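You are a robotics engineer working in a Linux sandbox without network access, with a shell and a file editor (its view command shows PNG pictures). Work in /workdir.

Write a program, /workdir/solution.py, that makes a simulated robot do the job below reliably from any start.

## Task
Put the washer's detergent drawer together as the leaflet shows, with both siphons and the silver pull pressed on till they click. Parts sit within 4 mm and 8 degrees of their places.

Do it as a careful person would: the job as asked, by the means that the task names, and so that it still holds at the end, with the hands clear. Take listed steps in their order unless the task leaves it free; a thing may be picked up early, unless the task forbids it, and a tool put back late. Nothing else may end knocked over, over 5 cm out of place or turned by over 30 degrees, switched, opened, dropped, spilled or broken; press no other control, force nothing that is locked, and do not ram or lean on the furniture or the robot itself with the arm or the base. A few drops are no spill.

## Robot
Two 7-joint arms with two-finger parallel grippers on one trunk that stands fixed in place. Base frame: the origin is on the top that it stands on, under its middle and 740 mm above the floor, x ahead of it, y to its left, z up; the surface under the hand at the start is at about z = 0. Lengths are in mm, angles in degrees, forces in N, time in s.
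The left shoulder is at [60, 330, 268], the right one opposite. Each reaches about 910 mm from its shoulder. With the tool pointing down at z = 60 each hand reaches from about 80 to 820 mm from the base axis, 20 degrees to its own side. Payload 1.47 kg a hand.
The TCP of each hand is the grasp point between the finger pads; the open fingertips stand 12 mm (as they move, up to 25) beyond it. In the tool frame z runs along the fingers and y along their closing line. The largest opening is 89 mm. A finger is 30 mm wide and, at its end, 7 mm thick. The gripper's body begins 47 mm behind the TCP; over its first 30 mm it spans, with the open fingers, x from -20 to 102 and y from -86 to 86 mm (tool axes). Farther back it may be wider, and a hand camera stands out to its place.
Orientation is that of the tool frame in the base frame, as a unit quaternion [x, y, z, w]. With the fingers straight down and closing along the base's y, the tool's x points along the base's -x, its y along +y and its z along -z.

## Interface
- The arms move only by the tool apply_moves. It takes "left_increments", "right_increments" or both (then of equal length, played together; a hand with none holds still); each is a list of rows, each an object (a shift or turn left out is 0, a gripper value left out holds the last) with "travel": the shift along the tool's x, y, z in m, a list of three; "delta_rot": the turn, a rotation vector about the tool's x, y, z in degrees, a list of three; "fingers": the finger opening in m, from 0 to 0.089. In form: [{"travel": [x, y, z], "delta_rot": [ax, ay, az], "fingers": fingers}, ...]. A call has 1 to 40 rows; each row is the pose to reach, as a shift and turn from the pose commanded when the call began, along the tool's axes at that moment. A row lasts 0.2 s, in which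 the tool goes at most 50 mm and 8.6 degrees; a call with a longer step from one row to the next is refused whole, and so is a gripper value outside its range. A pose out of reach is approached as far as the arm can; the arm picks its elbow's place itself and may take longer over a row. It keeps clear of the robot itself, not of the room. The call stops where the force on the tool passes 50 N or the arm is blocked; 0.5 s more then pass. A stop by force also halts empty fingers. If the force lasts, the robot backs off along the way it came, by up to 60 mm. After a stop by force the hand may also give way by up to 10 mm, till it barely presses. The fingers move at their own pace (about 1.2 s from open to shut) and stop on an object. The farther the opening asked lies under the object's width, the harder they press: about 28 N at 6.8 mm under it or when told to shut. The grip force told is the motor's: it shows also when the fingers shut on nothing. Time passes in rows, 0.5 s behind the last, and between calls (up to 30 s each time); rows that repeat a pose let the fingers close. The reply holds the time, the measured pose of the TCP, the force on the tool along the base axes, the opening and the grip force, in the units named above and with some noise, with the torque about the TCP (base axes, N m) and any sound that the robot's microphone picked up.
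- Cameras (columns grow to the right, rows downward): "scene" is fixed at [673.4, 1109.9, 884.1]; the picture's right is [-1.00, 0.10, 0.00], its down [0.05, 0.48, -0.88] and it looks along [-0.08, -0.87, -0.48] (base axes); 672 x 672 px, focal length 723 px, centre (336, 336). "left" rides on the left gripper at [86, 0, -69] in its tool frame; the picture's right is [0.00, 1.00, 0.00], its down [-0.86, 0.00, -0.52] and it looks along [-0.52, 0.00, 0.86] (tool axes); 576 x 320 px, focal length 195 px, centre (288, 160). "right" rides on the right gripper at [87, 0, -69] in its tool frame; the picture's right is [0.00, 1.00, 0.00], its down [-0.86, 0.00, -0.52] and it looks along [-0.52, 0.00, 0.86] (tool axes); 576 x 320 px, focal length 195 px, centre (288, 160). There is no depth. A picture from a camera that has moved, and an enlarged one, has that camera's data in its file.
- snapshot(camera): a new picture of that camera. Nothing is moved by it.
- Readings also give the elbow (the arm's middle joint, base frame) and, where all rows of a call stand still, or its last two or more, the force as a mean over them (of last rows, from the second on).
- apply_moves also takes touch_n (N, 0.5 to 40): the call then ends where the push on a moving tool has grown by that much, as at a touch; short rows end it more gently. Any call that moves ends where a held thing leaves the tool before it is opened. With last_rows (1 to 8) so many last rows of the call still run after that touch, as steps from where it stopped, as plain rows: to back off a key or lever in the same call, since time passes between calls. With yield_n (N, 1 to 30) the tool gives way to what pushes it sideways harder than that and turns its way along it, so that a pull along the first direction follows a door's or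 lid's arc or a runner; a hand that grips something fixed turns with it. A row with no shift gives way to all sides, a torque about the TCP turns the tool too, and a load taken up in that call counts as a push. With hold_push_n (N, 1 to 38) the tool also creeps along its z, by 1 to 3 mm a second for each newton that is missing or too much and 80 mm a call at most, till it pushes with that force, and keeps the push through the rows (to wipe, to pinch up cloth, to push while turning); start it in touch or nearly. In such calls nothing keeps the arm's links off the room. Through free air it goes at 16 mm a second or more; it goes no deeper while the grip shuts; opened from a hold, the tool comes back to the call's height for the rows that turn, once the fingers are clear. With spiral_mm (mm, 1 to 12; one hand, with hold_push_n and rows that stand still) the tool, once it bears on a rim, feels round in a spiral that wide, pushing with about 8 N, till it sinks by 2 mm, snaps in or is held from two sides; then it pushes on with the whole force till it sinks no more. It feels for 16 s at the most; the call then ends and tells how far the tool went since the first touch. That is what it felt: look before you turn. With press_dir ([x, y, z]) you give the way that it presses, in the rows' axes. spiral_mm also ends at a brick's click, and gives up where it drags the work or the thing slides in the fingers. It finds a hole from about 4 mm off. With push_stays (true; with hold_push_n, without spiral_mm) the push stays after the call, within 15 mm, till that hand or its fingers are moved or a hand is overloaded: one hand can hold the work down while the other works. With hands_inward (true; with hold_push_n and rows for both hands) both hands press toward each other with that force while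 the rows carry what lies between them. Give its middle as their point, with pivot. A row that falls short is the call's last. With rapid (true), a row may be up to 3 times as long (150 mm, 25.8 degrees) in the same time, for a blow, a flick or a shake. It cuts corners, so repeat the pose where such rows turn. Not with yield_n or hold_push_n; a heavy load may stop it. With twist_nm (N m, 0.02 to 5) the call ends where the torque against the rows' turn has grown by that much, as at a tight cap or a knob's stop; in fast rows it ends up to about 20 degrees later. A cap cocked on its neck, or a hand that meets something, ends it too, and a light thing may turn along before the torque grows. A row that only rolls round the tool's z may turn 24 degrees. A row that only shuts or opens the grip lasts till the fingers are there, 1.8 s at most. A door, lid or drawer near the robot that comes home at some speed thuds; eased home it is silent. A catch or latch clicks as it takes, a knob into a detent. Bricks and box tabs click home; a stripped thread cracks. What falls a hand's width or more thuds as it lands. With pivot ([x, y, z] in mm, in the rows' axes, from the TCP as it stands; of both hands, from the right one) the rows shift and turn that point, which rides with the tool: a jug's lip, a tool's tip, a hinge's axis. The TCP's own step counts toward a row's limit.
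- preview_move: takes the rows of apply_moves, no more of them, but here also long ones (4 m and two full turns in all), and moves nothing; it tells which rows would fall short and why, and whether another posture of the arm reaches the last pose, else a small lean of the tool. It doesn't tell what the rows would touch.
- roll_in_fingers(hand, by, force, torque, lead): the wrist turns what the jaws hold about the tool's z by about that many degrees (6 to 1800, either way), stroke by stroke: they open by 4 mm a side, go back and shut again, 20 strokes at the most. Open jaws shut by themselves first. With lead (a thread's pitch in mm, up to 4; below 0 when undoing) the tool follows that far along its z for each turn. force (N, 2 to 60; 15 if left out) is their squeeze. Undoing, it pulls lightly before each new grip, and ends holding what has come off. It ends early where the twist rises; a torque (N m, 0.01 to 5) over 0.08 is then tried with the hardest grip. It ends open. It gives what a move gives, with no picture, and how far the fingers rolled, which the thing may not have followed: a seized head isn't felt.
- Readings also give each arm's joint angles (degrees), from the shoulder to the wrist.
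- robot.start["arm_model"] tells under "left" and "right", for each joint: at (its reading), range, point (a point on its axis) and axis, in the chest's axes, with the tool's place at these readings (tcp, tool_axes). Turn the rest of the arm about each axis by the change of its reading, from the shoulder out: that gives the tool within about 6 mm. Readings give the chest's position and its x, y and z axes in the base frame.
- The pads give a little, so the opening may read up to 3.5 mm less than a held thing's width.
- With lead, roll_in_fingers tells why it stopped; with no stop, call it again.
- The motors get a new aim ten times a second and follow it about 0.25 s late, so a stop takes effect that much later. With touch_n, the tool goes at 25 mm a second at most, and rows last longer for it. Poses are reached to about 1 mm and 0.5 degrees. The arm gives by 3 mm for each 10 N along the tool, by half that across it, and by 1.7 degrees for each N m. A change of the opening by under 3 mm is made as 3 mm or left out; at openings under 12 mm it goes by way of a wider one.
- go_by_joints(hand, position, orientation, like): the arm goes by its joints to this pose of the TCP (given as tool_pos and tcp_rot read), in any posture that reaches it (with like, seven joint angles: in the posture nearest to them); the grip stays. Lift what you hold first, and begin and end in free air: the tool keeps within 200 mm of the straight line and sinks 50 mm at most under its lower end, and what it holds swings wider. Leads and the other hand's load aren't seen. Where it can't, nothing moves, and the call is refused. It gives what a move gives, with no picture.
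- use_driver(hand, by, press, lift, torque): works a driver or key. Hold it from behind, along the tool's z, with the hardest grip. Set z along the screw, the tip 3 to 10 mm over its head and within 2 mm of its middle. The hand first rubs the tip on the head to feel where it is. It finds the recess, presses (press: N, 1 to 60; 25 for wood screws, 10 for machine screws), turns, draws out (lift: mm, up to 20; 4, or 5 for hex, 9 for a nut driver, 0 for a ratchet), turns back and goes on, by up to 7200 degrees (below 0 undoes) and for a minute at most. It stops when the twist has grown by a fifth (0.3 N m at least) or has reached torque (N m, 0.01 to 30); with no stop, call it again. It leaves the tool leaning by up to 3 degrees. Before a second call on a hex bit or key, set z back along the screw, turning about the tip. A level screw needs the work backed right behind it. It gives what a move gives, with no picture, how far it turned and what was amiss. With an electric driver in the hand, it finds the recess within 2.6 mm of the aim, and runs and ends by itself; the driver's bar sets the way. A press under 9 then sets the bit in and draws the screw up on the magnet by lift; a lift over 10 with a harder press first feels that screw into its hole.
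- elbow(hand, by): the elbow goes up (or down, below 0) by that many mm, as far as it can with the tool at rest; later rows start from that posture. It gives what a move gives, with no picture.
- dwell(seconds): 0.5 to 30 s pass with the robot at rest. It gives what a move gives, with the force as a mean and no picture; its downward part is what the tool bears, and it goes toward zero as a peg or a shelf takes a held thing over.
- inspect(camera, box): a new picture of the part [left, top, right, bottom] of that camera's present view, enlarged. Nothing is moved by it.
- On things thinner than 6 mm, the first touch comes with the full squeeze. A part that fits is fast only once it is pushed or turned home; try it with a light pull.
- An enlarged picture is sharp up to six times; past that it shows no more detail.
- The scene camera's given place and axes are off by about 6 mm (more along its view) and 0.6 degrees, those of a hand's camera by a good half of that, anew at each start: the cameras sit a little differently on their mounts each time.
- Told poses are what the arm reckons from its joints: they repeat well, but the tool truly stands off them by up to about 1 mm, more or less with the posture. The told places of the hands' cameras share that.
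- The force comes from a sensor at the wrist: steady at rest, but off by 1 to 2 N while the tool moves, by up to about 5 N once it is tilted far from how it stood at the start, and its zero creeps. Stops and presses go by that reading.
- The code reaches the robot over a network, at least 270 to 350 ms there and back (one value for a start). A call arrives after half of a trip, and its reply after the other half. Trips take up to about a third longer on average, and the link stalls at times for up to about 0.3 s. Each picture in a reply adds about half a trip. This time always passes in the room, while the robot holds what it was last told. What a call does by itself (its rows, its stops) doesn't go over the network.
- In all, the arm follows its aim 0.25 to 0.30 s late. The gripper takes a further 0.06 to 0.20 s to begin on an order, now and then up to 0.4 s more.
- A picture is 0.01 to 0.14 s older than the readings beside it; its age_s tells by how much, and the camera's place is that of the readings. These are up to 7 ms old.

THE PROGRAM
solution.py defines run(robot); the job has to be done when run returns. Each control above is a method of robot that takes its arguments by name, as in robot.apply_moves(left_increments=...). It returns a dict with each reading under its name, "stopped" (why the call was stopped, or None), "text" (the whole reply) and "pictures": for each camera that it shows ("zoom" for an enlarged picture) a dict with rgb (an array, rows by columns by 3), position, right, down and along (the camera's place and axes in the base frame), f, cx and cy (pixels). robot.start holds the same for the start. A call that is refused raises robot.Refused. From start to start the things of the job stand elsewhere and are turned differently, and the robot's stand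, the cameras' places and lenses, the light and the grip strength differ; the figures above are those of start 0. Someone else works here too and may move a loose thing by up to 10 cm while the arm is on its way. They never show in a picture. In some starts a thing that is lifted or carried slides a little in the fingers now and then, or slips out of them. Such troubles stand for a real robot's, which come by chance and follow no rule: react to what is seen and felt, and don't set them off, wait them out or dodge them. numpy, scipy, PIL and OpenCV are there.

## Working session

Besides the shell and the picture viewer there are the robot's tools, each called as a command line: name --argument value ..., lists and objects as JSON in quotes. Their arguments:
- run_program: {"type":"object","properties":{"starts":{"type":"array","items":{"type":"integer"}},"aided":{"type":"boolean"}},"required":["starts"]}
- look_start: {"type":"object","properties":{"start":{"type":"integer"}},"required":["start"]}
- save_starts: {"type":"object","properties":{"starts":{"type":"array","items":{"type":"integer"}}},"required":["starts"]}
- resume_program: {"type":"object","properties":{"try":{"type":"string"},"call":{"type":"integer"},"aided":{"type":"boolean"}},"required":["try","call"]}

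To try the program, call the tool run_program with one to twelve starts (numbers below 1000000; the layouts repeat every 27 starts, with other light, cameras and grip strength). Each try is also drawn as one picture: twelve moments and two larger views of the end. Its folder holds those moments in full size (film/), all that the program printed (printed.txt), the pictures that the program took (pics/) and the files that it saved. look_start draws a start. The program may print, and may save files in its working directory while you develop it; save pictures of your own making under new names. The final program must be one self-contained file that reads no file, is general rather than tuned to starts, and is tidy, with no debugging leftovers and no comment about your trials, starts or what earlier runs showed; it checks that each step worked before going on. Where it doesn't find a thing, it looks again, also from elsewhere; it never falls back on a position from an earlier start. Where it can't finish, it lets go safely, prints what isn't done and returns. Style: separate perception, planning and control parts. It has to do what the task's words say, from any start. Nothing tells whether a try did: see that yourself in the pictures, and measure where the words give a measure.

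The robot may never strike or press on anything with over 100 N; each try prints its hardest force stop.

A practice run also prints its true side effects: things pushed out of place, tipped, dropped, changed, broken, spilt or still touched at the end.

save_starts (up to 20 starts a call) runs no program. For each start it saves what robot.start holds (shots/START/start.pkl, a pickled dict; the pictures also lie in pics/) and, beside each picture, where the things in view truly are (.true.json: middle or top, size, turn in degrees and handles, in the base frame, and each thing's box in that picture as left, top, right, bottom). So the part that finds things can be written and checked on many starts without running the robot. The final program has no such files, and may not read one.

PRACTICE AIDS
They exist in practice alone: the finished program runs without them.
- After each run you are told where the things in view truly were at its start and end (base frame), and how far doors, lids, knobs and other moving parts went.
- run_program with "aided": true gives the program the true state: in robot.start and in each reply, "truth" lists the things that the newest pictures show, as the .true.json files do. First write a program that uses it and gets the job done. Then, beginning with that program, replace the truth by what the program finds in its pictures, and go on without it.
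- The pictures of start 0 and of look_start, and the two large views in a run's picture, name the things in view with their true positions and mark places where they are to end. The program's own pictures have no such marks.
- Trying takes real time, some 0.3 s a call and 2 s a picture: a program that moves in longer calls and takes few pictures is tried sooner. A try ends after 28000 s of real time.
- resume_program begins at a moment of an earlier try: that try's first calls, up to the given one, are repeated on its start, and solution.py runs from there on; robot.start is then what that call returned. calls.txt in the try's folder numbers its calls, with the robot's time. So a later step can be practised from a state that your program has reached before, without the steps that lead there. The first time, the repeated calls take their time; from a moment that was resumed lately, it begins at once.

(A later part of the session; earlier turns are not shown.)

```bash
cd /workdir && cat src/grasp.py
```

```text
HANDOVER = 7.0  # what passing a part to the other hand costs, against steep tools, tight berths and strained postures


@dataclass
class Grip:
    """A way to hold a part: the tool's pose in the part's frame, and the faces between the pads."""
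    hold: np.ndarray
    pinch: Pinch
    cost: float = 0.0
    skims: bool = False  # the part is so flat that the fingertips have to feel for what it lies on
    plays: tuple = (8, 5, 3)  # how far each finger may stand off the part before it closes
    skew: np.ndarray = field(default_factory=pose)  # how the closing fingers turn the part, in its own frame
    mishaps: int = 0

    @property
    def width(self):
        return self.pinch.width

    @property
    def kind(self):
        return self.hold[:3, :3].round(2).tobytes(), self.pinch

    def opening(self, play):
        return round(np.clip(self.width + 2 * play, NARROW, FULL_OPENING))


@dataclass
class Goal:
    """A pose for a part, and the heights over it from which the part may be let go."""
    pose: np.ndarray
    cost: float = 0.0
    drops: tuple = (0,)


@dataclass
class Berth:
    """Where the tool stands to take a part, to let it go or to push it."""
    tool: np.ndarray
    opening: float
    cost: float
    goal: Goal = None
    drop: float = 0.0
    posture: np.ndarray = None


@dataclass
class Transfer:
    """How an arm takes a part, and where it leaves it unless it passes it to the other hand."""
    reach: Reach
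    grip: Grip
    taking: Berth
    leaving: Berth
    cost: float


@dataclass
class Meeting:
    """Where one hand holds a part out, and where the other waits to take it in a new grip."""
    giving: Berth
    waiting: Berth
    grip: Grip
    cost: float


def cheapest(options):
    return min(filter(None, options), key=lambda option: option.cost, default=None)


def lean(grip, at):
    """How far the tool leans when it holds a part that is in this pose."""
    return angle(at[:3, :3] @ grip.hold[:3, 2], -Z)


def finger_axes(part, pinch):
    """The tool's axes, in the part's frame, for each way to come at a pinch from above; and how awkward that way is."""
    up, any_side = part.pose[2, :3], part.twins > 2 and not pinch.axis[2]
    spins = np.degrees(np.arctan2(-up[0], up[1])) + np.arange(0, 180, 15) if any_side else [0]
    for spin, flip in itertools.product(spins, SIDES):
        closing = flip * turn(Z, spin) @ pinch.axis
        slope = abs(up @ closing)
        for roll in np.arange(-180, 180, 7.5) if slope < (0.3 if part.twins > 2 else 0.75) else ():
            ahead = turn(closing, roll) @ (-Y if pinch.axis[2] else -Z)
            if (tilt := angle(ahead, -up)) < 63:
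                yield np.c_[cross(closing, ahead), closing, ahead], (tilt / 35) ** 2 + 6 * slope


def grips(part):
    """The ways to take hold of a part as it lies; those like ways that were tried before cost more."""
    up, found = part.pose[2, :3], []
    for pinch in part.pinches:
        tip, height = fingertip(pinch.width), up @ pinch.spot - (part.shape.skin @ up).min()
        for axes, cost in finger_axes(part, pinch):
            tool = part.pose @ pose(pinch.spot - tip * axes[:, 2], axes)
            cost += pinch.cost + 3 * sum(np.max(gap(tool, earlier)) < 25 for earlier in part.tried)
            for depth, aside in itertools.product(pinch.depths, (0, -6, 6, -11, 11)):
                overlap = 0.6 * (max(pinch.depths) - depth) + (aside / 8) ** 2
                found.append(Grip(pose(pinch.spot + axes @ (aside, 0, depth - tip), axes), pinch, cost + overlap))
            if height < 8 and abs(up @ axes[:, 1]) < 0.15:
                corner = np.clip(-100 * up @ axes[:, 0], -15, 15), 0, tip
                hold = pose(pinch.spot + (4 - height) * up - axes @ corner, axes)
                found.append(Grip(hold, pinch, cost + 2, skims=True))
    return found


def fishing_grips(part):
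    """Grips for a part that is hemmed in: with hardly any play, or askew so that the closing fingers turn it square."""
    found = []
    for grip, by in itertools.product(grips(part), (0, -8, 8, -16, 16, -24, 24)):
        if not by or lean(grip, part.pose) < 10:
            skew = pose(grip.pinch.spot, turn(part.pose[2, :3], by)) @ pose(-np.array(grip.pinch.spot))
            found.append(replace(grip, cost=grip.cost + abs(by) / 8, plays=(8, 5, 3, 1.5), skew=skew))
    return found


def fits(part, grip, opening):
    """Whether the fingers go round the part at this opening, and shut on the faces that they are meant for."""
    def nearest(hold, points):
        points = apply(hold, points)
        near = np.linalg.norm(points - part.shape.middle, axis=1) < part.shape.radius + 9
        return part.shape.distance(points[near]).min(initial=9)

    return (nearest(grip.hold, hand_skin(round(grip.width + 3), True)) > 0.8
            and nearest(grip.skew @ grip.hold, hand_skin(opening)) >= min(grip.plays) / 2)


def roomiest(terrain, at, grip, suits=lambda opening: True):
    """The berth at a part's pose with the opening that leaves the fingers most room, or None if there is no room."""
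    options, tool = [], at @ grip.hold
    if not (spare := terrain.leeway(apply(tool, hand_skin(round(grip.width), True)))):
        return None
    for play in grip.plays:
        opening = grip.opening(play)
        room = min(play, spare, terrain.leeway(apply(tool, hand_skin(opening))))
        if room and suits(opening):
            options.append(Berth(tool, opening, 6 / room))
            if room == play:
                break
    return cheapest(options)


def reachable(reach, berth):
    """The berth with the arm's posture, if the arm gets there straight down from above."""
    posture, cost = reach.posture(berth.tool)
    if posture is None or reach.posture(shifted(berth.tool, 80 * Z), posture)[1] > 2.5:
        return None
    return replace(berth, posture=posture, cost=berth.cost + cost)


def takings(reach, part, options, rating=lambda grip: grip.cost, per_kind=3, per_pinch=np.inf):
    """Those of the grips in which an arm can take a part as it lies, with their berths, in the order of a rating."""
    found = collections.Counter()
    for grip in sorted((grip for grip in options if rating(grip) < np.inf), key=rating):
        if found[grip.kind] < per_kind and found[grip.pinch] < per_pinch:
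            berth = roomiest(reach.terrain, part.pose @ grip.skew, grip, functools.partial(fits, part, grip))
            if berth := berth and reachable(reach, berth):
                found.update((grip.kind, grip.pinch))
                yield grip, berth


def plan_leaving(reach, grip, goals):
    """The best berth from which a part that is held in this grip comes to one of the goals."""
    lowest = apply(goals[0].pose @ grip.hold, hand_skin(round(grip.width)))[:, 2].min() if goals else 0
    berths = []
    for goal in goals[:300]:
        options = []
        for drop in (d for d in goal.drops if d + lowest > 1):
            if berth := roomiest(reach.terrain, shifted(goal.pose, drop * Z), grip):
                options.append(replace(berth, goal=goal, drop=drop, cost=berth.cost + goal.cost + drop / 6))
                if berth.cost <= 2:
                    break
        berths += [cheapest(options)] if options else []
        if len(berths) > 40:
            break
    within_reach = filter(None, (reachable(reach, berth) for berth in sorted(berths, key=lambda b: b.cost)))
    return cheapest(itertools.islice(within_reach, 8))


def loaded_skin(part, grip):
    return np.vstack([hand_skin(round(grip.width)), apply(inverse(grip.hold), part.shape.skin)])


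def seats(part):
    """The goals at which a part is fitted."""
    drops = tuple(range(0, max(int(part.lead_in) - 9, 1), 4))
    return [Goal(part.base.pose @ pose(part.seat, turn(Z, spin)), 0, drops)
            for spin in np.linspace(0, 360, part.twins, endpoint=False)]


def plan_seating(reach, part, grip):
    """The best berth at a part's seat, if the arm can carry it there in this grip."""
    berth, home = plan_leaving(reach, grip, seats(part)), reach.hand.home
    origin = reach.arm.forward(home)[0], home
    return berth if berth and reach.route(berth.tool, berth.posture, loaded_skin(part, grip), origin) else None


def awkwardness(part, grip):
    """What it costs to fit a part in this grip, with a leaning tool or a camera that sees it at a grazing angle."""
    tilt, steepness = lean(grip, np.eye(4)), 30 if part.twins > 2 or part.pose[2, 2] < 0.5 else 15
    grazing = _ramp(unit(apply(grip.hold, CAMERA[:3, 3]))[2], 0.65, 0.3)
    return grip.cost + (tilt / steepness) ** 2 + 2 * grazing if tilt < 70 else np.inf


def plan_fitting(reach, part):
    """The best way for one arm to take a part straight to its seat."""
    found, rating = [], functools.partial(awkwardness, part)
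    for count, (grip, taking) in enumerate(takings(reach, part, grips(part), rating)):
        if count > (30 if found else 90) or (found and rating(grip) + 2 > cheapest(found).cost):
            break
        if leaving := plan_leaving(reach, grip, seats(part)):
            found.append(Transfer(reach, grip, taking, leaving, rating(grip) + taking.cost + leaving.cost))
    for transfer in sorted(found, key=lambda t: t.cost)[:4]:
        taking, leaving = transfer.taking, transfer.leaving
        if (reach.route(taking.tool, taking.posture, hand_skin(taking.opening))
                and reach.route(leaving.tool, leaving.posture, loaded_skin(part, transfer.grip),
                                (taking.tool, taking.posture))):
            return transfer
    return None


def apart(first, second):
    """Whether two hands keep clear of each other in these grips on one part, shut or a little open."""
    between = inverse(first.hold) @ second.hold
    return between[2, 2] < 0.4 and all(
        hand_shape(first.opening(a)).distance(apply(between, hand_skin(second.opening(b), tips_only))).min() > 4
        for a, b, tips_only in ((0, 0, True), (0, 6, False), (6, 0, False)))


def second_grips(part, held, rests, rating):
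    """Grips for a second hand on a part that is held, with the tool upright in one of the part's ways of lying."""
    options = [grip for rest in rests for grip in grips(replace(part, pose=pose(rot=rest), tried=[]))
               if not grip.skims and lean(grip, pose(rot=rest)) < 25]
    found = collections.Counter()
    for grip in sorted(options, key=rating)[:900]:
        if found[grip.kind] < 1 and apart(held, grip) and fits(part, grip, grip.opening(6)):
            found[grip.kind] += 1
            yield replace(grip, cost=rating(grip))


def seat_grips(reach, part, held):
    """The grips in which an arm can take a part over from the other hand and fit it."""
    rating = functools.partial(awkwardness, replace(part, pose=np.eye(4)))
    for grip in itertools.islice(second_grips(part, held, part.rests[:1], rating), 12):
        if leaving := plan_seating(reach, part, grip):
            yield replace(grip, cost=grip.cost + leaving.cost)


def stand_off(part):
    """How far a hand stands back from its grip on a part that the other holds."""
    return max(110, part.shape.radius + 45)


def meeting_poses(giver, part, held, grip):
    """Free poses in the air for a part that two hands hold, with each tool pointing inward and down."""
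    first, second, options = held.hold[:3, 2], grip.hold[:3, 2], []
    skins = np.vstack([apply(g.hold @ pose(-back * Z), hand_skin(g.opening(6))[::5]) for g in (held, grip)
                       for back in np.linspace(0, stand_off(part), 3)] + [part.shape.skin[::5]]) - part.shape.middle
    inward = -np.sign(giver.arm.shoulder[1]) * Y
    across = Rotation.align_vectors(inward, first - second)[0].as_matrix()
    for roll, slant, yaw in itertools.product(range(0, 360, 20), (0, -25, 25), (0, -25, 25)):
        rot = turn(Z, yaw) @ turn(X, slant) @ turn(Y, roll) @ across
        tools, lowest = np.stack([first, second]) @ rot.T, (skins @ rot[2]).min()
        if tools[:, 2].max() >= 0.1:
            continue
        for x, y, extra in itertools.product((450, 380, 520), (0, -130, 130), (0, 70, 160)):
            middle = np.array([x, y, TRAVEL_HEIGHT + 15 + extra - lowest])
            strain = (abs(slant) + abs(yaw)) / 50 + np.linalg.norm(middle - (450, 0, 100)) / 100 + tools[:, 2].sum()
            options.append((strain, middle, rot))
    for _, middle, rot in sorted(options, key=lambda option: option[0]):
        if giver.terrain.headroom(middle + skins @ rot.T, 26) > 24:
            yield pose(middle - rot @ part.shape.middle, rot)


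def plan_meeting(giver, taker, part, held, grip, origin):
    """The best place for the arms to meet, with ways to it that are free."""
    back, found = pose(-stand_off(part) * Z), []
    for at in itertools.islice(meeting_poses(giver, part, held, grip), 500):
        tools = at @ held.hold, at @ grip.hold
        (offer, strain), (take, stretch) = giver.posture(tools[0]), taker.posture(tools[1])
        if np.isfinite(strain + stretch) and giver.posture(tools[0] @ back, offer)[1] < 2.5:
            waiting, beside = tools[1] @ back, Reach(taker.hand, taker.terrain, offer)
            wait, shift = beside.posture(waiting, take)
            if (shift < 2.5 and giver.route(tools[0], offer, loaded_skin(part, held), origin)
                    and beside.route(waiting, wait, hand_skin(grip.opening(6)))):
                found.append(Meeting(Berth(tools[0], held.opening(6), strain, posture=offer),
                                     Berth(waiting, grip.opening(6), stretch, posture=wait),
                                     grip, HANDOVER + grip.cost + (strain + stretch) / 2))
        if len(found) == 5:
            break
    return cheapest(found)


def plan_handover(giver, taker, part, held, origin=None, back=True):
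    """A meeting after which the other hand can fit the part or, if it may go `back`, return it in a better grip."""
    options = sorted(itertools.islice(seat_grips(taker, part, held), 4), key=lambda grip: grip.cost)
    if back:
        others = itertools.islice(second_grips(part, held, part.rests, lambda grip: grip.cost), 20)
        returns = (replace(grip, cost=grip.cost + HANDOVER) for grip in others if any(seat_grips(giver, part, grip)))
        options = itertools.chain(options, itertools.islice(returns, 4))
    return next(filter(None, (plan_meeting(giver, taker, part, held, grip, origin) for grip in options)), None)


def plan_passing(giver, taker, part, back):
    """A good way for one arm to take a part and pass it to the other."""
    options, found = takings(giver, part, grips(part), per_kind=2, per_pinch=12), []
    for grip, taking in sorted(options, key=lambda option: option[0].cost + option[1].cost)[:3 if back else None]:
        if found and (back or grip.cost + taking.cost + HANDOVER + 6 > cheapest(found).cost or len(found) > 12):
            break
        if giver.route(taking.tool, taking.posture, hand_skin(taking.opening)):
            if meeting := plan_handover(giver, taker, part, grip, (taking.tool, taking.posture), back):
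                found.append(Transfer(giver, grip, taking, None, grip.cost + taking.cost + meeting.cost))
    return cheapest(found)


def plan_fishing(reach, part):
    """The best way for an arm to get hold of a part at all, whatever it can do with it then."""
    options = itertools.islice(takings(reach, part, fishing_grips(part), per_kind=1), 20)
    return cheapest(Transfer(reach, grip, taking, None, grip.cost + taking.cost) for grip, taking in options)


def plan_transfer(reaches, part):
    """The best way to begin with a part; the second arm, or both of them, count where the first is awkward."""
    first, second = reaches
    best = plan_fitting(first, part)
    if not best or best.cost > 6:
        other = plan_fitting(second, part)
        best = cheapest([best, other and replace(other, cost=other.cost + 2)])
    for back in (False, True):
        if not best or best.cost > (2 + 2 * back) * HANDOVER:
            best = cheapest([best, plan_passing(first, second, part, back), plan_passing(second, first, part, back)])
    return best or plan_fishing(first, part) or plan_fishing(second, part)


def free_spots(terrain, part, rest, boards):
    """Goals at which a part lies on a board in a given way, those with most room around them first."""
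    goals, shape = [], part.shape
    ring = 50 * unit([v for v in itertools.product((-1, 0, 1), (-1, 0, 1), (0,))])
    for yaw in range(0, 360, 30):
        rot = turn(Z, yaw) @ rest
        body = (shape.skin[::3] - shape.middle) @ rot.T
        lift = -((shape.skin - shape.middle) @ rot[2]).min()
        for board, x, y in itertools.product(boards, range(-75, 76, 25), range(-100, 101, 25)):
            middle = np.r_[apply(board.pose, (x, y, 0))[:2], BOARD_TOP + lift]
            if terrain.height(middle + 1.2 * body).min() > BOARD_TOP - 1 > terrain.height(middle + body, 12).max() - 2:
                crowding = np.abs(terrain.height(middle + ring, 26) - BOARD_TOP).mean() / 10
                cost = crowding + np.hypot(x, y) / 100 + np.linalg.norm(middle - part.pose[:3, 3]) / 150
                goals.append(Goal(pose(middle - rot @ shape.middle, rot), cost, (0, 3)))
    return sorted(goals, key=lambda goal: goal.cost)


def plan_setting_down(reach, part, grip, boards):
    """A berth from which a held part comes to lie on a board, in the way that leans the tool least."""
    rests = [rest @ turn(Z, 360 * k / part.twins) for rest in part.rests for k in range(part.twins)]
    for rest in sorted((r for r in rests if lean(grip, pose(rot=r)) < 70), key=lambda r: lean(grip, pose(rot=r)))[:3]:
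        if berth := plan_leaving(reach, grip, free_spots(reach.terrain, part, rest, boards)):
            return berth
    return None


def plan_poke(reach, tip, headings, path=(np.zeros(3),)):
    """The best berth for shut fingers that point down at a spot and go on by each of the path's shifts."""
    berths = []
    for heading in headings:
        tool = pose(tip + fingertip(0) * Z, tool_down(heading))
        room = min(reach.terrain.leeway(apply(shifted(tool, by), hand_skin(0))) for by in path)
        berths.append(room and reachable(reach, Berth(tool, 0, 6 / room)))
    return cheapest(berths)


def free_ways(terrain, part):
    """Level paths along which a part can be drawn, those that lead to most room first."""
    points, options = apply(part.pose, part.shape.skin), []
    ring = 0.6 * turn(Z, np.arange(0, 360, 20)[:, None]) @ X * part.shape.radius + part.middle

    def snags(by):
        return (terrain.height(points + by) > points[:, 2] + 3).sum()

    for heading, length in itertools.product(yaw_of(part.base.pose) + np.arange(0, 360, 15), (8, 16, 25, 35)):
        path = np.linspace(0, length, length // 3 + 1)[:, None] * turn(Z, heading)[:, 0]
        out = part.middle - TABLE_MIDDLE
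        safe = np.linalg.norm((out + path[-1])[:2] / (200, 500)) < 1.2 or path[-1] @ out < 0
        if safe and max(map(snags, path)) <= snags(path[0]) + 2:
            crowding = sum(np.minimum(terrain.height(ring + path[-1], margin), 40).mean() for margin in (8, 18, 26))
            options.append((crowding - length / 10, path))
    return [path for _, path in sorted(options, key=lambda option: option[0])]


def plan_dragging(reach, part):
    """A berth on top of a part that is hemmed in, and a level way from there to where the fingers get round it."""
    points, found = apply(part.pose, part.shape.skin), []
    ridge = points[points[:, 2] > points[:, 2].max() - 4]
    along = np.linalg.svd(ridge - ridge.mean(axis=0), full_matrices=False)[2][0]
    spots = [ridge.mean(axis=0) + k * part.shape.radius * along for k in (0, -0.4, 0.4)]
    headings = yaw_of(part.base.pose) + np.arange(0, 360, 45)
    for path in free_ways(reach.terrain, part):
        if len(found) < 6 and all(np.linalg.norm(path[-1] - way) > 7 for _, _, way in found):
            if berth := next(filter(None, (plan_poke(reach, spot, headings, path) for spot in spots)), None):
                taking = plan_fishing(reach, replace(part, pose=shifted(part.pose, path[-1])))
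                found.append((taking.cost if taking else 100, berth, path[-1]))
    return min(found, key=lambda option: option[0], default=(0, None, None))[1:]
```

```bash
cd /workdir && cat src/hand.py src/scene.py
```

```text
# ======================================================================================================================
# Control
# ======================================================================================================================
STILL, UPWARD = np.zeros(6), np.eye(6)[2]  # twists of the tool


class Setback(Exception):
    """A step didn't work out."""


class Hand:
    """One arm with its gripper and camera."""

    def __init__(self, robot, name):
        self.robot, self.name = robot, name
        self.arm = Arm(robot.start["arm_model"][name], np.array(robot.start["chest position"]))
        self.mount, self.white = np.eye(4), np.float32([0.02, -0.07])
        self.other = self.part = self.grip = None
        self.snaps = 0
        self._note(robot.start)
        self.home = self.joints
        self.lens = View(robot.start["pictures"][name], self)

    def _note(self, reply):
        self.tool = pose(reply[f"{self.name}_tool_pos"], Rotation.from_quat(reply[f"{self.name}_tcp_rot"]).as_matrix())
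        self.joints = np.array(reply[f"{self.name}_joint angles"])
        self.width = reply[f"{self.name}_width"]
        self.force = np.array(reply[f"{self.name}_wrist_force"])
        self.snaps += any(sound in str(reply.get("heard")) for sound in ("snap", "click"))
        if self.part:
            self.part.pose = self.tool @ inverse(self.grip.hold)
        return reply

    def bear(self, part, grip):
        """Notes what the fingers hold, and how."""
        self.part, self.grip = part, grip
        part.held, part.pose = True, self.tool @ inverse(grip.hold)

    def forget_load(self):
        if self.part:
            self.part.held, self.part, self.grip = False, None, None

    def pinches(self, width):
        """Whether the shut fingers stand as far apart as something of this width keeps them."""
        return max(width - 4.5, 1.2) < self.width < width + 1.5

    def skin(self, opening=None):
        """Points on the hand and its load, in the tool frame; of empty fingers also at another opening."""
        if self.part:
            return loaded_skin(self.part, self.grip)
        return np.vstack([hand_skin(round(width)) for width in {self.width, opening or self.width}])

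    def picture(self, target=None, radius=None):
        """A picture of all that the camera sees, or one enlarged to a radius around a target."""
        lens = self.lens
        if target is not None:
            target = apply(lens.tool @ inverse(self.tool), target)
            half = np.clip(radius / lens.grain(target) / lens.size[1], 1 / 12, 1 / 2) * lens.size
            middle = np.clip(lens.project(target), half, lens.size - half)
        if target is None or half[1] > 0.45 * lens.size[1]:
            reply = self.robot.snapshot(camera=self.name)
        else:
            box = np.r_[middle - half, middle + half].round().astype(int).tolist()
            reply = self.robot.inspect(camera=self.name, box=box)
        return View(next(iter(reply["pictures"].values())), self)

    def run(self, twists, opening=None, **options):
        """Plays rows, each a shift and turn from the present pose, along the base's axes."""
        rows = []
        for twist in twists:
            travel, spin = np.reshape(twist, (2, 3)) @ self.tool[:3, :3]
            rows.append({"travel": (travel / 1000).tolist(), "delta_rot": spin.tolist()})
            if opening is not None:
                rows[-1]["fingers"] = float(np.clip(opening, 0, FULL_OPENING)) / 1000
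        return self._note(self.robot.apply_moves(**{f"{self.name}_increments": rows}, **options))

    def slide(self, goal, step=20.0, **options):
        """Goes to a pose in a straight line, by rows of about this length; tells why it was stopped, if it was."""
        twist = twist_between(self.tool, goal)
        count = int(np.clip(np.ceil(max(np.linalg.norm(twist[:3]) / step, np.linalg.norm(twist[3:]) / 5)), 1, 40))
        return self.run([twist * (k + 1) / count for k in range(count)], **options)["stopped"]

    def rise(self, by, step=15.0, **options):
        return self.slide(shifted(self.tool, by * Z), step, **options)

    def settle(self, goal, spots, tolerance):
        """Comes down on a pose till the spots that ride with the tool are right; tiny moves alone would stick."""
        for _ in range(6):
            miss = apply(goal, spots) - apply(self.tool, spots)
            if np.abs(miss * (1, 1, 0.3)).max() < tolerance:
                break
            twist = twist_between(self.tool, goal)
            if np.linalg.norm(twist[:3]) > 25 or np.linalg.norm(twist[3:]) > 6:
                reason = self.slide(shifted(goal, 8 * Z), 5, touch_n=6)
            else:
                reason = self.run([twist + height * UPWARD for height in (8, 8, 5, 2, 0)], touch_n=10)["stopped"]
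            if reason:
                raise Setback(f"the approach was {reason}")
        log("settled", _, np.abs(miss).max(axis=0))  # dev

    def set_fingers(self, opening):
        self.run([STILL] * 2, opening)

    def swing(self, posture, splits=3):
        """Goes to a posture by the joints; a leg of the way that is refused is made in halves."""
        for stop in self.arm.stops(self.joints, posture):
            tool = self.arm.forward(stop)[0]
            try:
                reply = self.robot.go_by_joints(hand=self.name, position=tool[:3, 3].tolist(), like=stop.tolist(),
                                                orientation=Rotation.from_matrix(tool[:3, :3]).as_quat().tolist())
            except self.robot.Refused as refusal:
                log("refused", refusal, self.joints, stop)  # dev
                if not splits:
                    raise Setback("the arm finds no way there") from refusal
                self.swing((self.joints + stop) / 2, splits - 1)
                self.swing(stop, splits - 1)
                continue
            if self._note(reply)["stopped"]:
                raise Setback(f"the swing was {reply['stopped']}")
            if np.abs(self.joints - stop).max() > 15: log("off posture", self.joints, stop)  # dev


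class Arms:
    """Moves the hands through free air, one at a time."""

    def __init__(self, robot, scene):
        self.scene = scene
        self.hands = left, right = Hand(robot, "left"), Hand(robot, "right")
        left.other, right.other = right, left

    def loaded(self):
        return next((hand for hand in self.hands if hand.part), None)

    def nearest(self, point):
        return min(self.hands, key=lambda hand: np.linalg.norm(hand.arm.shoulder - point))

    def reach(self, hand, parked=True):
        """Where a hand can go once the other is parked, or with the other where it is now."""
        return Reach(hand, Terrain(self.scene.known()), hand.other.home if parked else hand.other.joints)

    def reaches(self, first, part):
        """Where either hand can go for a part."""
        terrain = Terrain(self.scene.known(part))
        return [Reach(hand, terrain, hand.other.home) for hand in (first, first.other)]

    def clear_the_way(self):
        """Lifts both hands over everything and takes them to their sides, from where they overlook the table."""
        for hand in self.hands:
            hand.rise(max(0, 350 - hand.tool[2, 3]), 40, opening=NARROW)
        for hand in self.hands:
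            self.choose_home(hand)
        for hand in self.hands:
            hand.swing(hand.home)

    def choose_home(self, hand):
        """Finds where to park a hand: as far out as its shoulder is free to turn."""
        reach, side, options = self.reach(hand), np.sign(hand.arm.shoulder[1]), []
        for y in range(480, 200, -40):
            tool = pose((320, side * y, 360), tool_down(-side * 115))
            posture, cost = reach.posture(tool)
            if posture is not None:
                options.append((cost - y / 120 + 20 * (not reach.route(tool, posture, hand.skin())), posture))
        hand.home = min(options, key=lambda option: option[0], default=(0, hand.home))[1]

    def park(self, hand):
        if np.abs(hand.joints - hand.home).max() > 15:
            reach = self.reach(hand, parked=False)
            if not reach.route(hand.arm.forward(hand.home)[0], hand.home, hand.skin()):
                self.choose_home(hand)
            self._travel(reach, hand.arm.forward(hand.home)[0], hand.home, hand.skin())

    def go_over(self, reach, tool, posture, opening=None):
        """Takes a hand over the things to a pose, or to above it; empty fingers take on the opening there."""
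        hand = reach.hand
        self.park(hand.other)
        self._travel(reach, tool, posture, hand.skin(opening))
        if opening is not None and not hand.part and abs(opening - hand.width) > 2:
            hand.set_fingers(opening)
        if hand.tool[2, 3] > tool[2, 3] + 110:
            hand.slide(shifted(tool, 90 * Z))

    def go(self, reach, tool, posture, opening=None):
        self.go_over(reach, tool, posture, opening)
        if reach.hand.tool[2, 3] > tool[2, 3] + 3 and reach.hand.slide(tool, 5, touch_n=6):
            raise Setback("something is in the way")

    def go_beside(self, hand, berth):
        """Takes an empty hand to a berth in the air beside the other, which stays where it is."""
        self._travel(self.reach(hand, parked=False), berth.tool, berth.posture, hand.skin(berth.opening))
        if reason := hand.slide(berth.tool, 5, opening=berth.opening, touch_n=8):
            raise Setback(f"the approach was {reason}")

    @staticmethod
    def _travel(reach, tool, posture, skin):
        hand = reach.hand
        for _ in range(4):
            route = reach.route(tool, posture, skin)
            if route and route[0][2, 3] < hand.tool[2, 3] + 3:
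                for stop in route[1]:
                    hand.swing(stop)
                return
            if reason := hand.slide(shifted(route[0], Z) if route else shifted(hand.tool, 40 * Z), 20):
                raise Setback(f"the lift was {reason}")
        raise Setback("the arm finds no way there")


class Scene:
    """What is known of where the things are."""

    def __init__(self):
        self.shell, (self.leaflet, *self.boards), self.parts = drawer()

    def known(self, *but):
        """The things that have been found and aren't in a hand."""
        things = self.leaflet, *self.boards, self.shell, *(part for part in self.parts if not part.held)
        return [thing for thing in things if thing.pose is not None and thing not in but]

    def put(self, thing, at):
        """Notes a thing's pose; what is fitted to it goes along, and so does what lies on a board that was moved."""
        moved = thing in self.boards and thing.pose is not None and gap(thing.pose, at)[0] > 15
        for part in (part for part in self.known() if part in self.parts):
            local = moved and apply(inverse(thing.pose), part.middle)
            if (part.fitted and part.base is thing) or (moved and (np.abs(local) < thing.shape.high)[:2].all()):
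                self.put(part, at @ inverse(thing.pose) @ part.pose)
        thing.pose = at


def refit(shape, guess, view, play, others, axes=np.eye(3), reach=2):
    """A pose that is known to within `reach` as one more picture corrects it, and its support."""
    reaches = [r for r in (6, 6, 4, 3, 2, 2, 1.4, 1, 0.7, 0.5, 0.4) if r <= reach]
    at = fit(shape, guess, [view], play, reaches, others, axes, trust=30)
    return at, support(shape, at, [view], others, 0.4)[0]


def fit_held(part, view, hold, spot, others):
    """How a part that was pinched at a spot sits in the fingers, and its support.

    Mostly it has just sunk a little. Where that doesn't fit it may have slid, and failing that, swung far round.
    """
    tool, guess, results = view.tool, view.tool @ inverse(hold), []
    pads, down = pose(apply(guess, spot), tool[:3, :3]), -unit(tool[2, :3] * (1, 0, 1))

    def moved(x, z, by):
        return pads @ pose((x, 0, z), turn(Y, by)) @ inverse(pads) @ guess

    def consider(start, play, doubt):
        at, share = refit(part.shape, start, view, play, others, tool[:3, :3])
        results.append((share - doubt, inverse(at) @ tool, share))

    def best():
        return max(results, key=lambda result: result[0])[1:]

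    for by in (0, 3, 6, 9):
        consider(moved(by * down[0], by * down[2], 0), (1, 1, 1, 0.7, 1.2, 0.7), by / 150)
    if best()[1] < 0.55:
        for x, z, by in itertools.product((0, -4, 4, -9, 9), (0, -4, 4, 9), (0, -10, 10)):
            consider(moved(x, z, by), (3, 1, 3, 0.7, 5, 0.7), 0.12 + np.linalg.norm([x, z, by / 2]) / 200)
    if best()[1] < 0.63:
        grid = itertools.product(range(-24, 25, 3), range(-12, 16, 3), range(-98, 99, 7))
        for start in _peaks(Probe(part, [view], others), np.array([moved(*change) for change in grid]), 3, range(6), 10):
            middles = apply(start, part.shape.middle), apply(guess, part.shape.middle)
            if angle(start[:3, 2], guess[:3, 2]) > 15 or np.linalg.norm(np.subtract(*middles)) > 12:
                consider(start, (3, 1, 3, 3, 8, 4), 0.22)
    return best()


def fit_hung(part, view, others):
    """The pose of a part that hangs on the shell with some play; with its support."""
    results = []
    for shift in itertools.product((0, -2.5, 2.5), (0, -1.5, 1.5, -3, 3), (0,)):
        at, share = refit(part.shape, part.pose @ pose(shift), view, (1, 1, 0.4, 0.1, 0.1, 0.5), others)
        results.append((share - gap(at, part.pose)[0] / 25, at, share))
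        if results[0][2] > 0.5:
            break
    return max(results, key=lambda result: result[0])[1:]


def fit_offered(part, view, tool, others):
    """The pose of a part that another tool holds, in whose fingers it may have slid; with its support."""
    results = []
    for slide in itertools.product((0, -4, 4, -8, 8), (0,), (0, -4, 4, -8, 8)):
        guess = shifted(part.pose, tool[:3, :3] @ slide)
        at, share = refit(part.shape, guess, view, (2.5, 2.5, 2.5, 1.5, 1.5, 1.5), others)
        results.append((share - np.linalg.norm(slide) / 80, at, share))
    return max(results, key=lambda result: result[0])[1:]


def _in_sight(view, points, others):
    seen = view.shows(points)
    for other in others:
        seen &= ~other.shape.pierced(apply(inverse(other.pose), view.camera[:3, 3]), apply(inverse(other.pose), points))
    return seen


def _ribs(flap, at, view, others):
    """How plainly three ribs show near a flap's top."""
    heights, face = np.arange(42.5, 51.5, 0.25), 2.2 * np.sign(apply(inverse(at), view.camera[:3, 3])[1])
    points = apply(at, [(x, face, z) for z in heights for x in range(-9, 10, 3)])
    tones = _sample(view.tones, view.project(points).reshape(len(heights), -1, 2)).mean(axis=(1, 2))
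    waves = (np.gradient(tones) * np.exp(2j * np.pi * heights / 3)).reshape(3, -1).sum(axis=1)
    return 12 * max((waves * np.exp(-1j * np.angle(waves.sum()))).real.min(), 0) * _in_sight(view, points, others).all()


def _rim(cup, at, view, others):
    """How much brighter than its inside the cup's rim shows, beyond what the rounded edges of its bottom do."""
    around = turn(Z, np.arange(0, 360, 10)[:, None]) @ X
    square = around / np.abs(around).max(axis=1, keepdims=True)
    rim, inside = (apply(at, square * (29 - inset, 23.5 - inset, 0) + cup.high[2] * Z) for inset in (0, 4))
    seen = _in_sight(view, rim, others) & (unit(view.camera[:3, 3] - rim) @ at[:3, 2] > 0.3)
    rim, inside = _sample(view.tones, view.project(np.stack([rim, inside]))).mean(axis=2)
    return 5 * ((rim - inside - 0.22) * seen).mean()


def _hooks(panel, at, view, others):
    """How many more of the panel's edges the picture bears out than it would by chance."""
    share, count = support(panel, at, [view], others)
    return (share - 0.3) * count / 15


def right_way_round(part, at, views, others):
    """Of the poses that share a part's outline, the one that shows its mark best; and whether that is beyond doubt."""
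    plainness, pivot, axis, spins = {"ribs": (_ribs, part.shape.middle, Y, [180]), "hooks": (_hooks, -7 * Y, Z, [180]),
                                     "rim": (_rim, part.shape.middle, X, [90, 180, 270])}[part.mark]
    guesses = [at @ pose(pivot, turn(axis, spin)) @ pose(-pivot) for spin in spins]
    ways = [at] + [fit(part.shape, guess, views, LOOSE, (1, 0.7, 0.5), others) for guess in guesses]
    scores = np.array([sum(plainness(part.shape, way, view, others) for view in views) for way in ways])
    scores += [0.3 * way[2, 2] for way in ways]
    log("mark", part.name, scores)  # dev
    return ways[scores.argmax()], (scores > scores.max() - 1).sum() == 1
```

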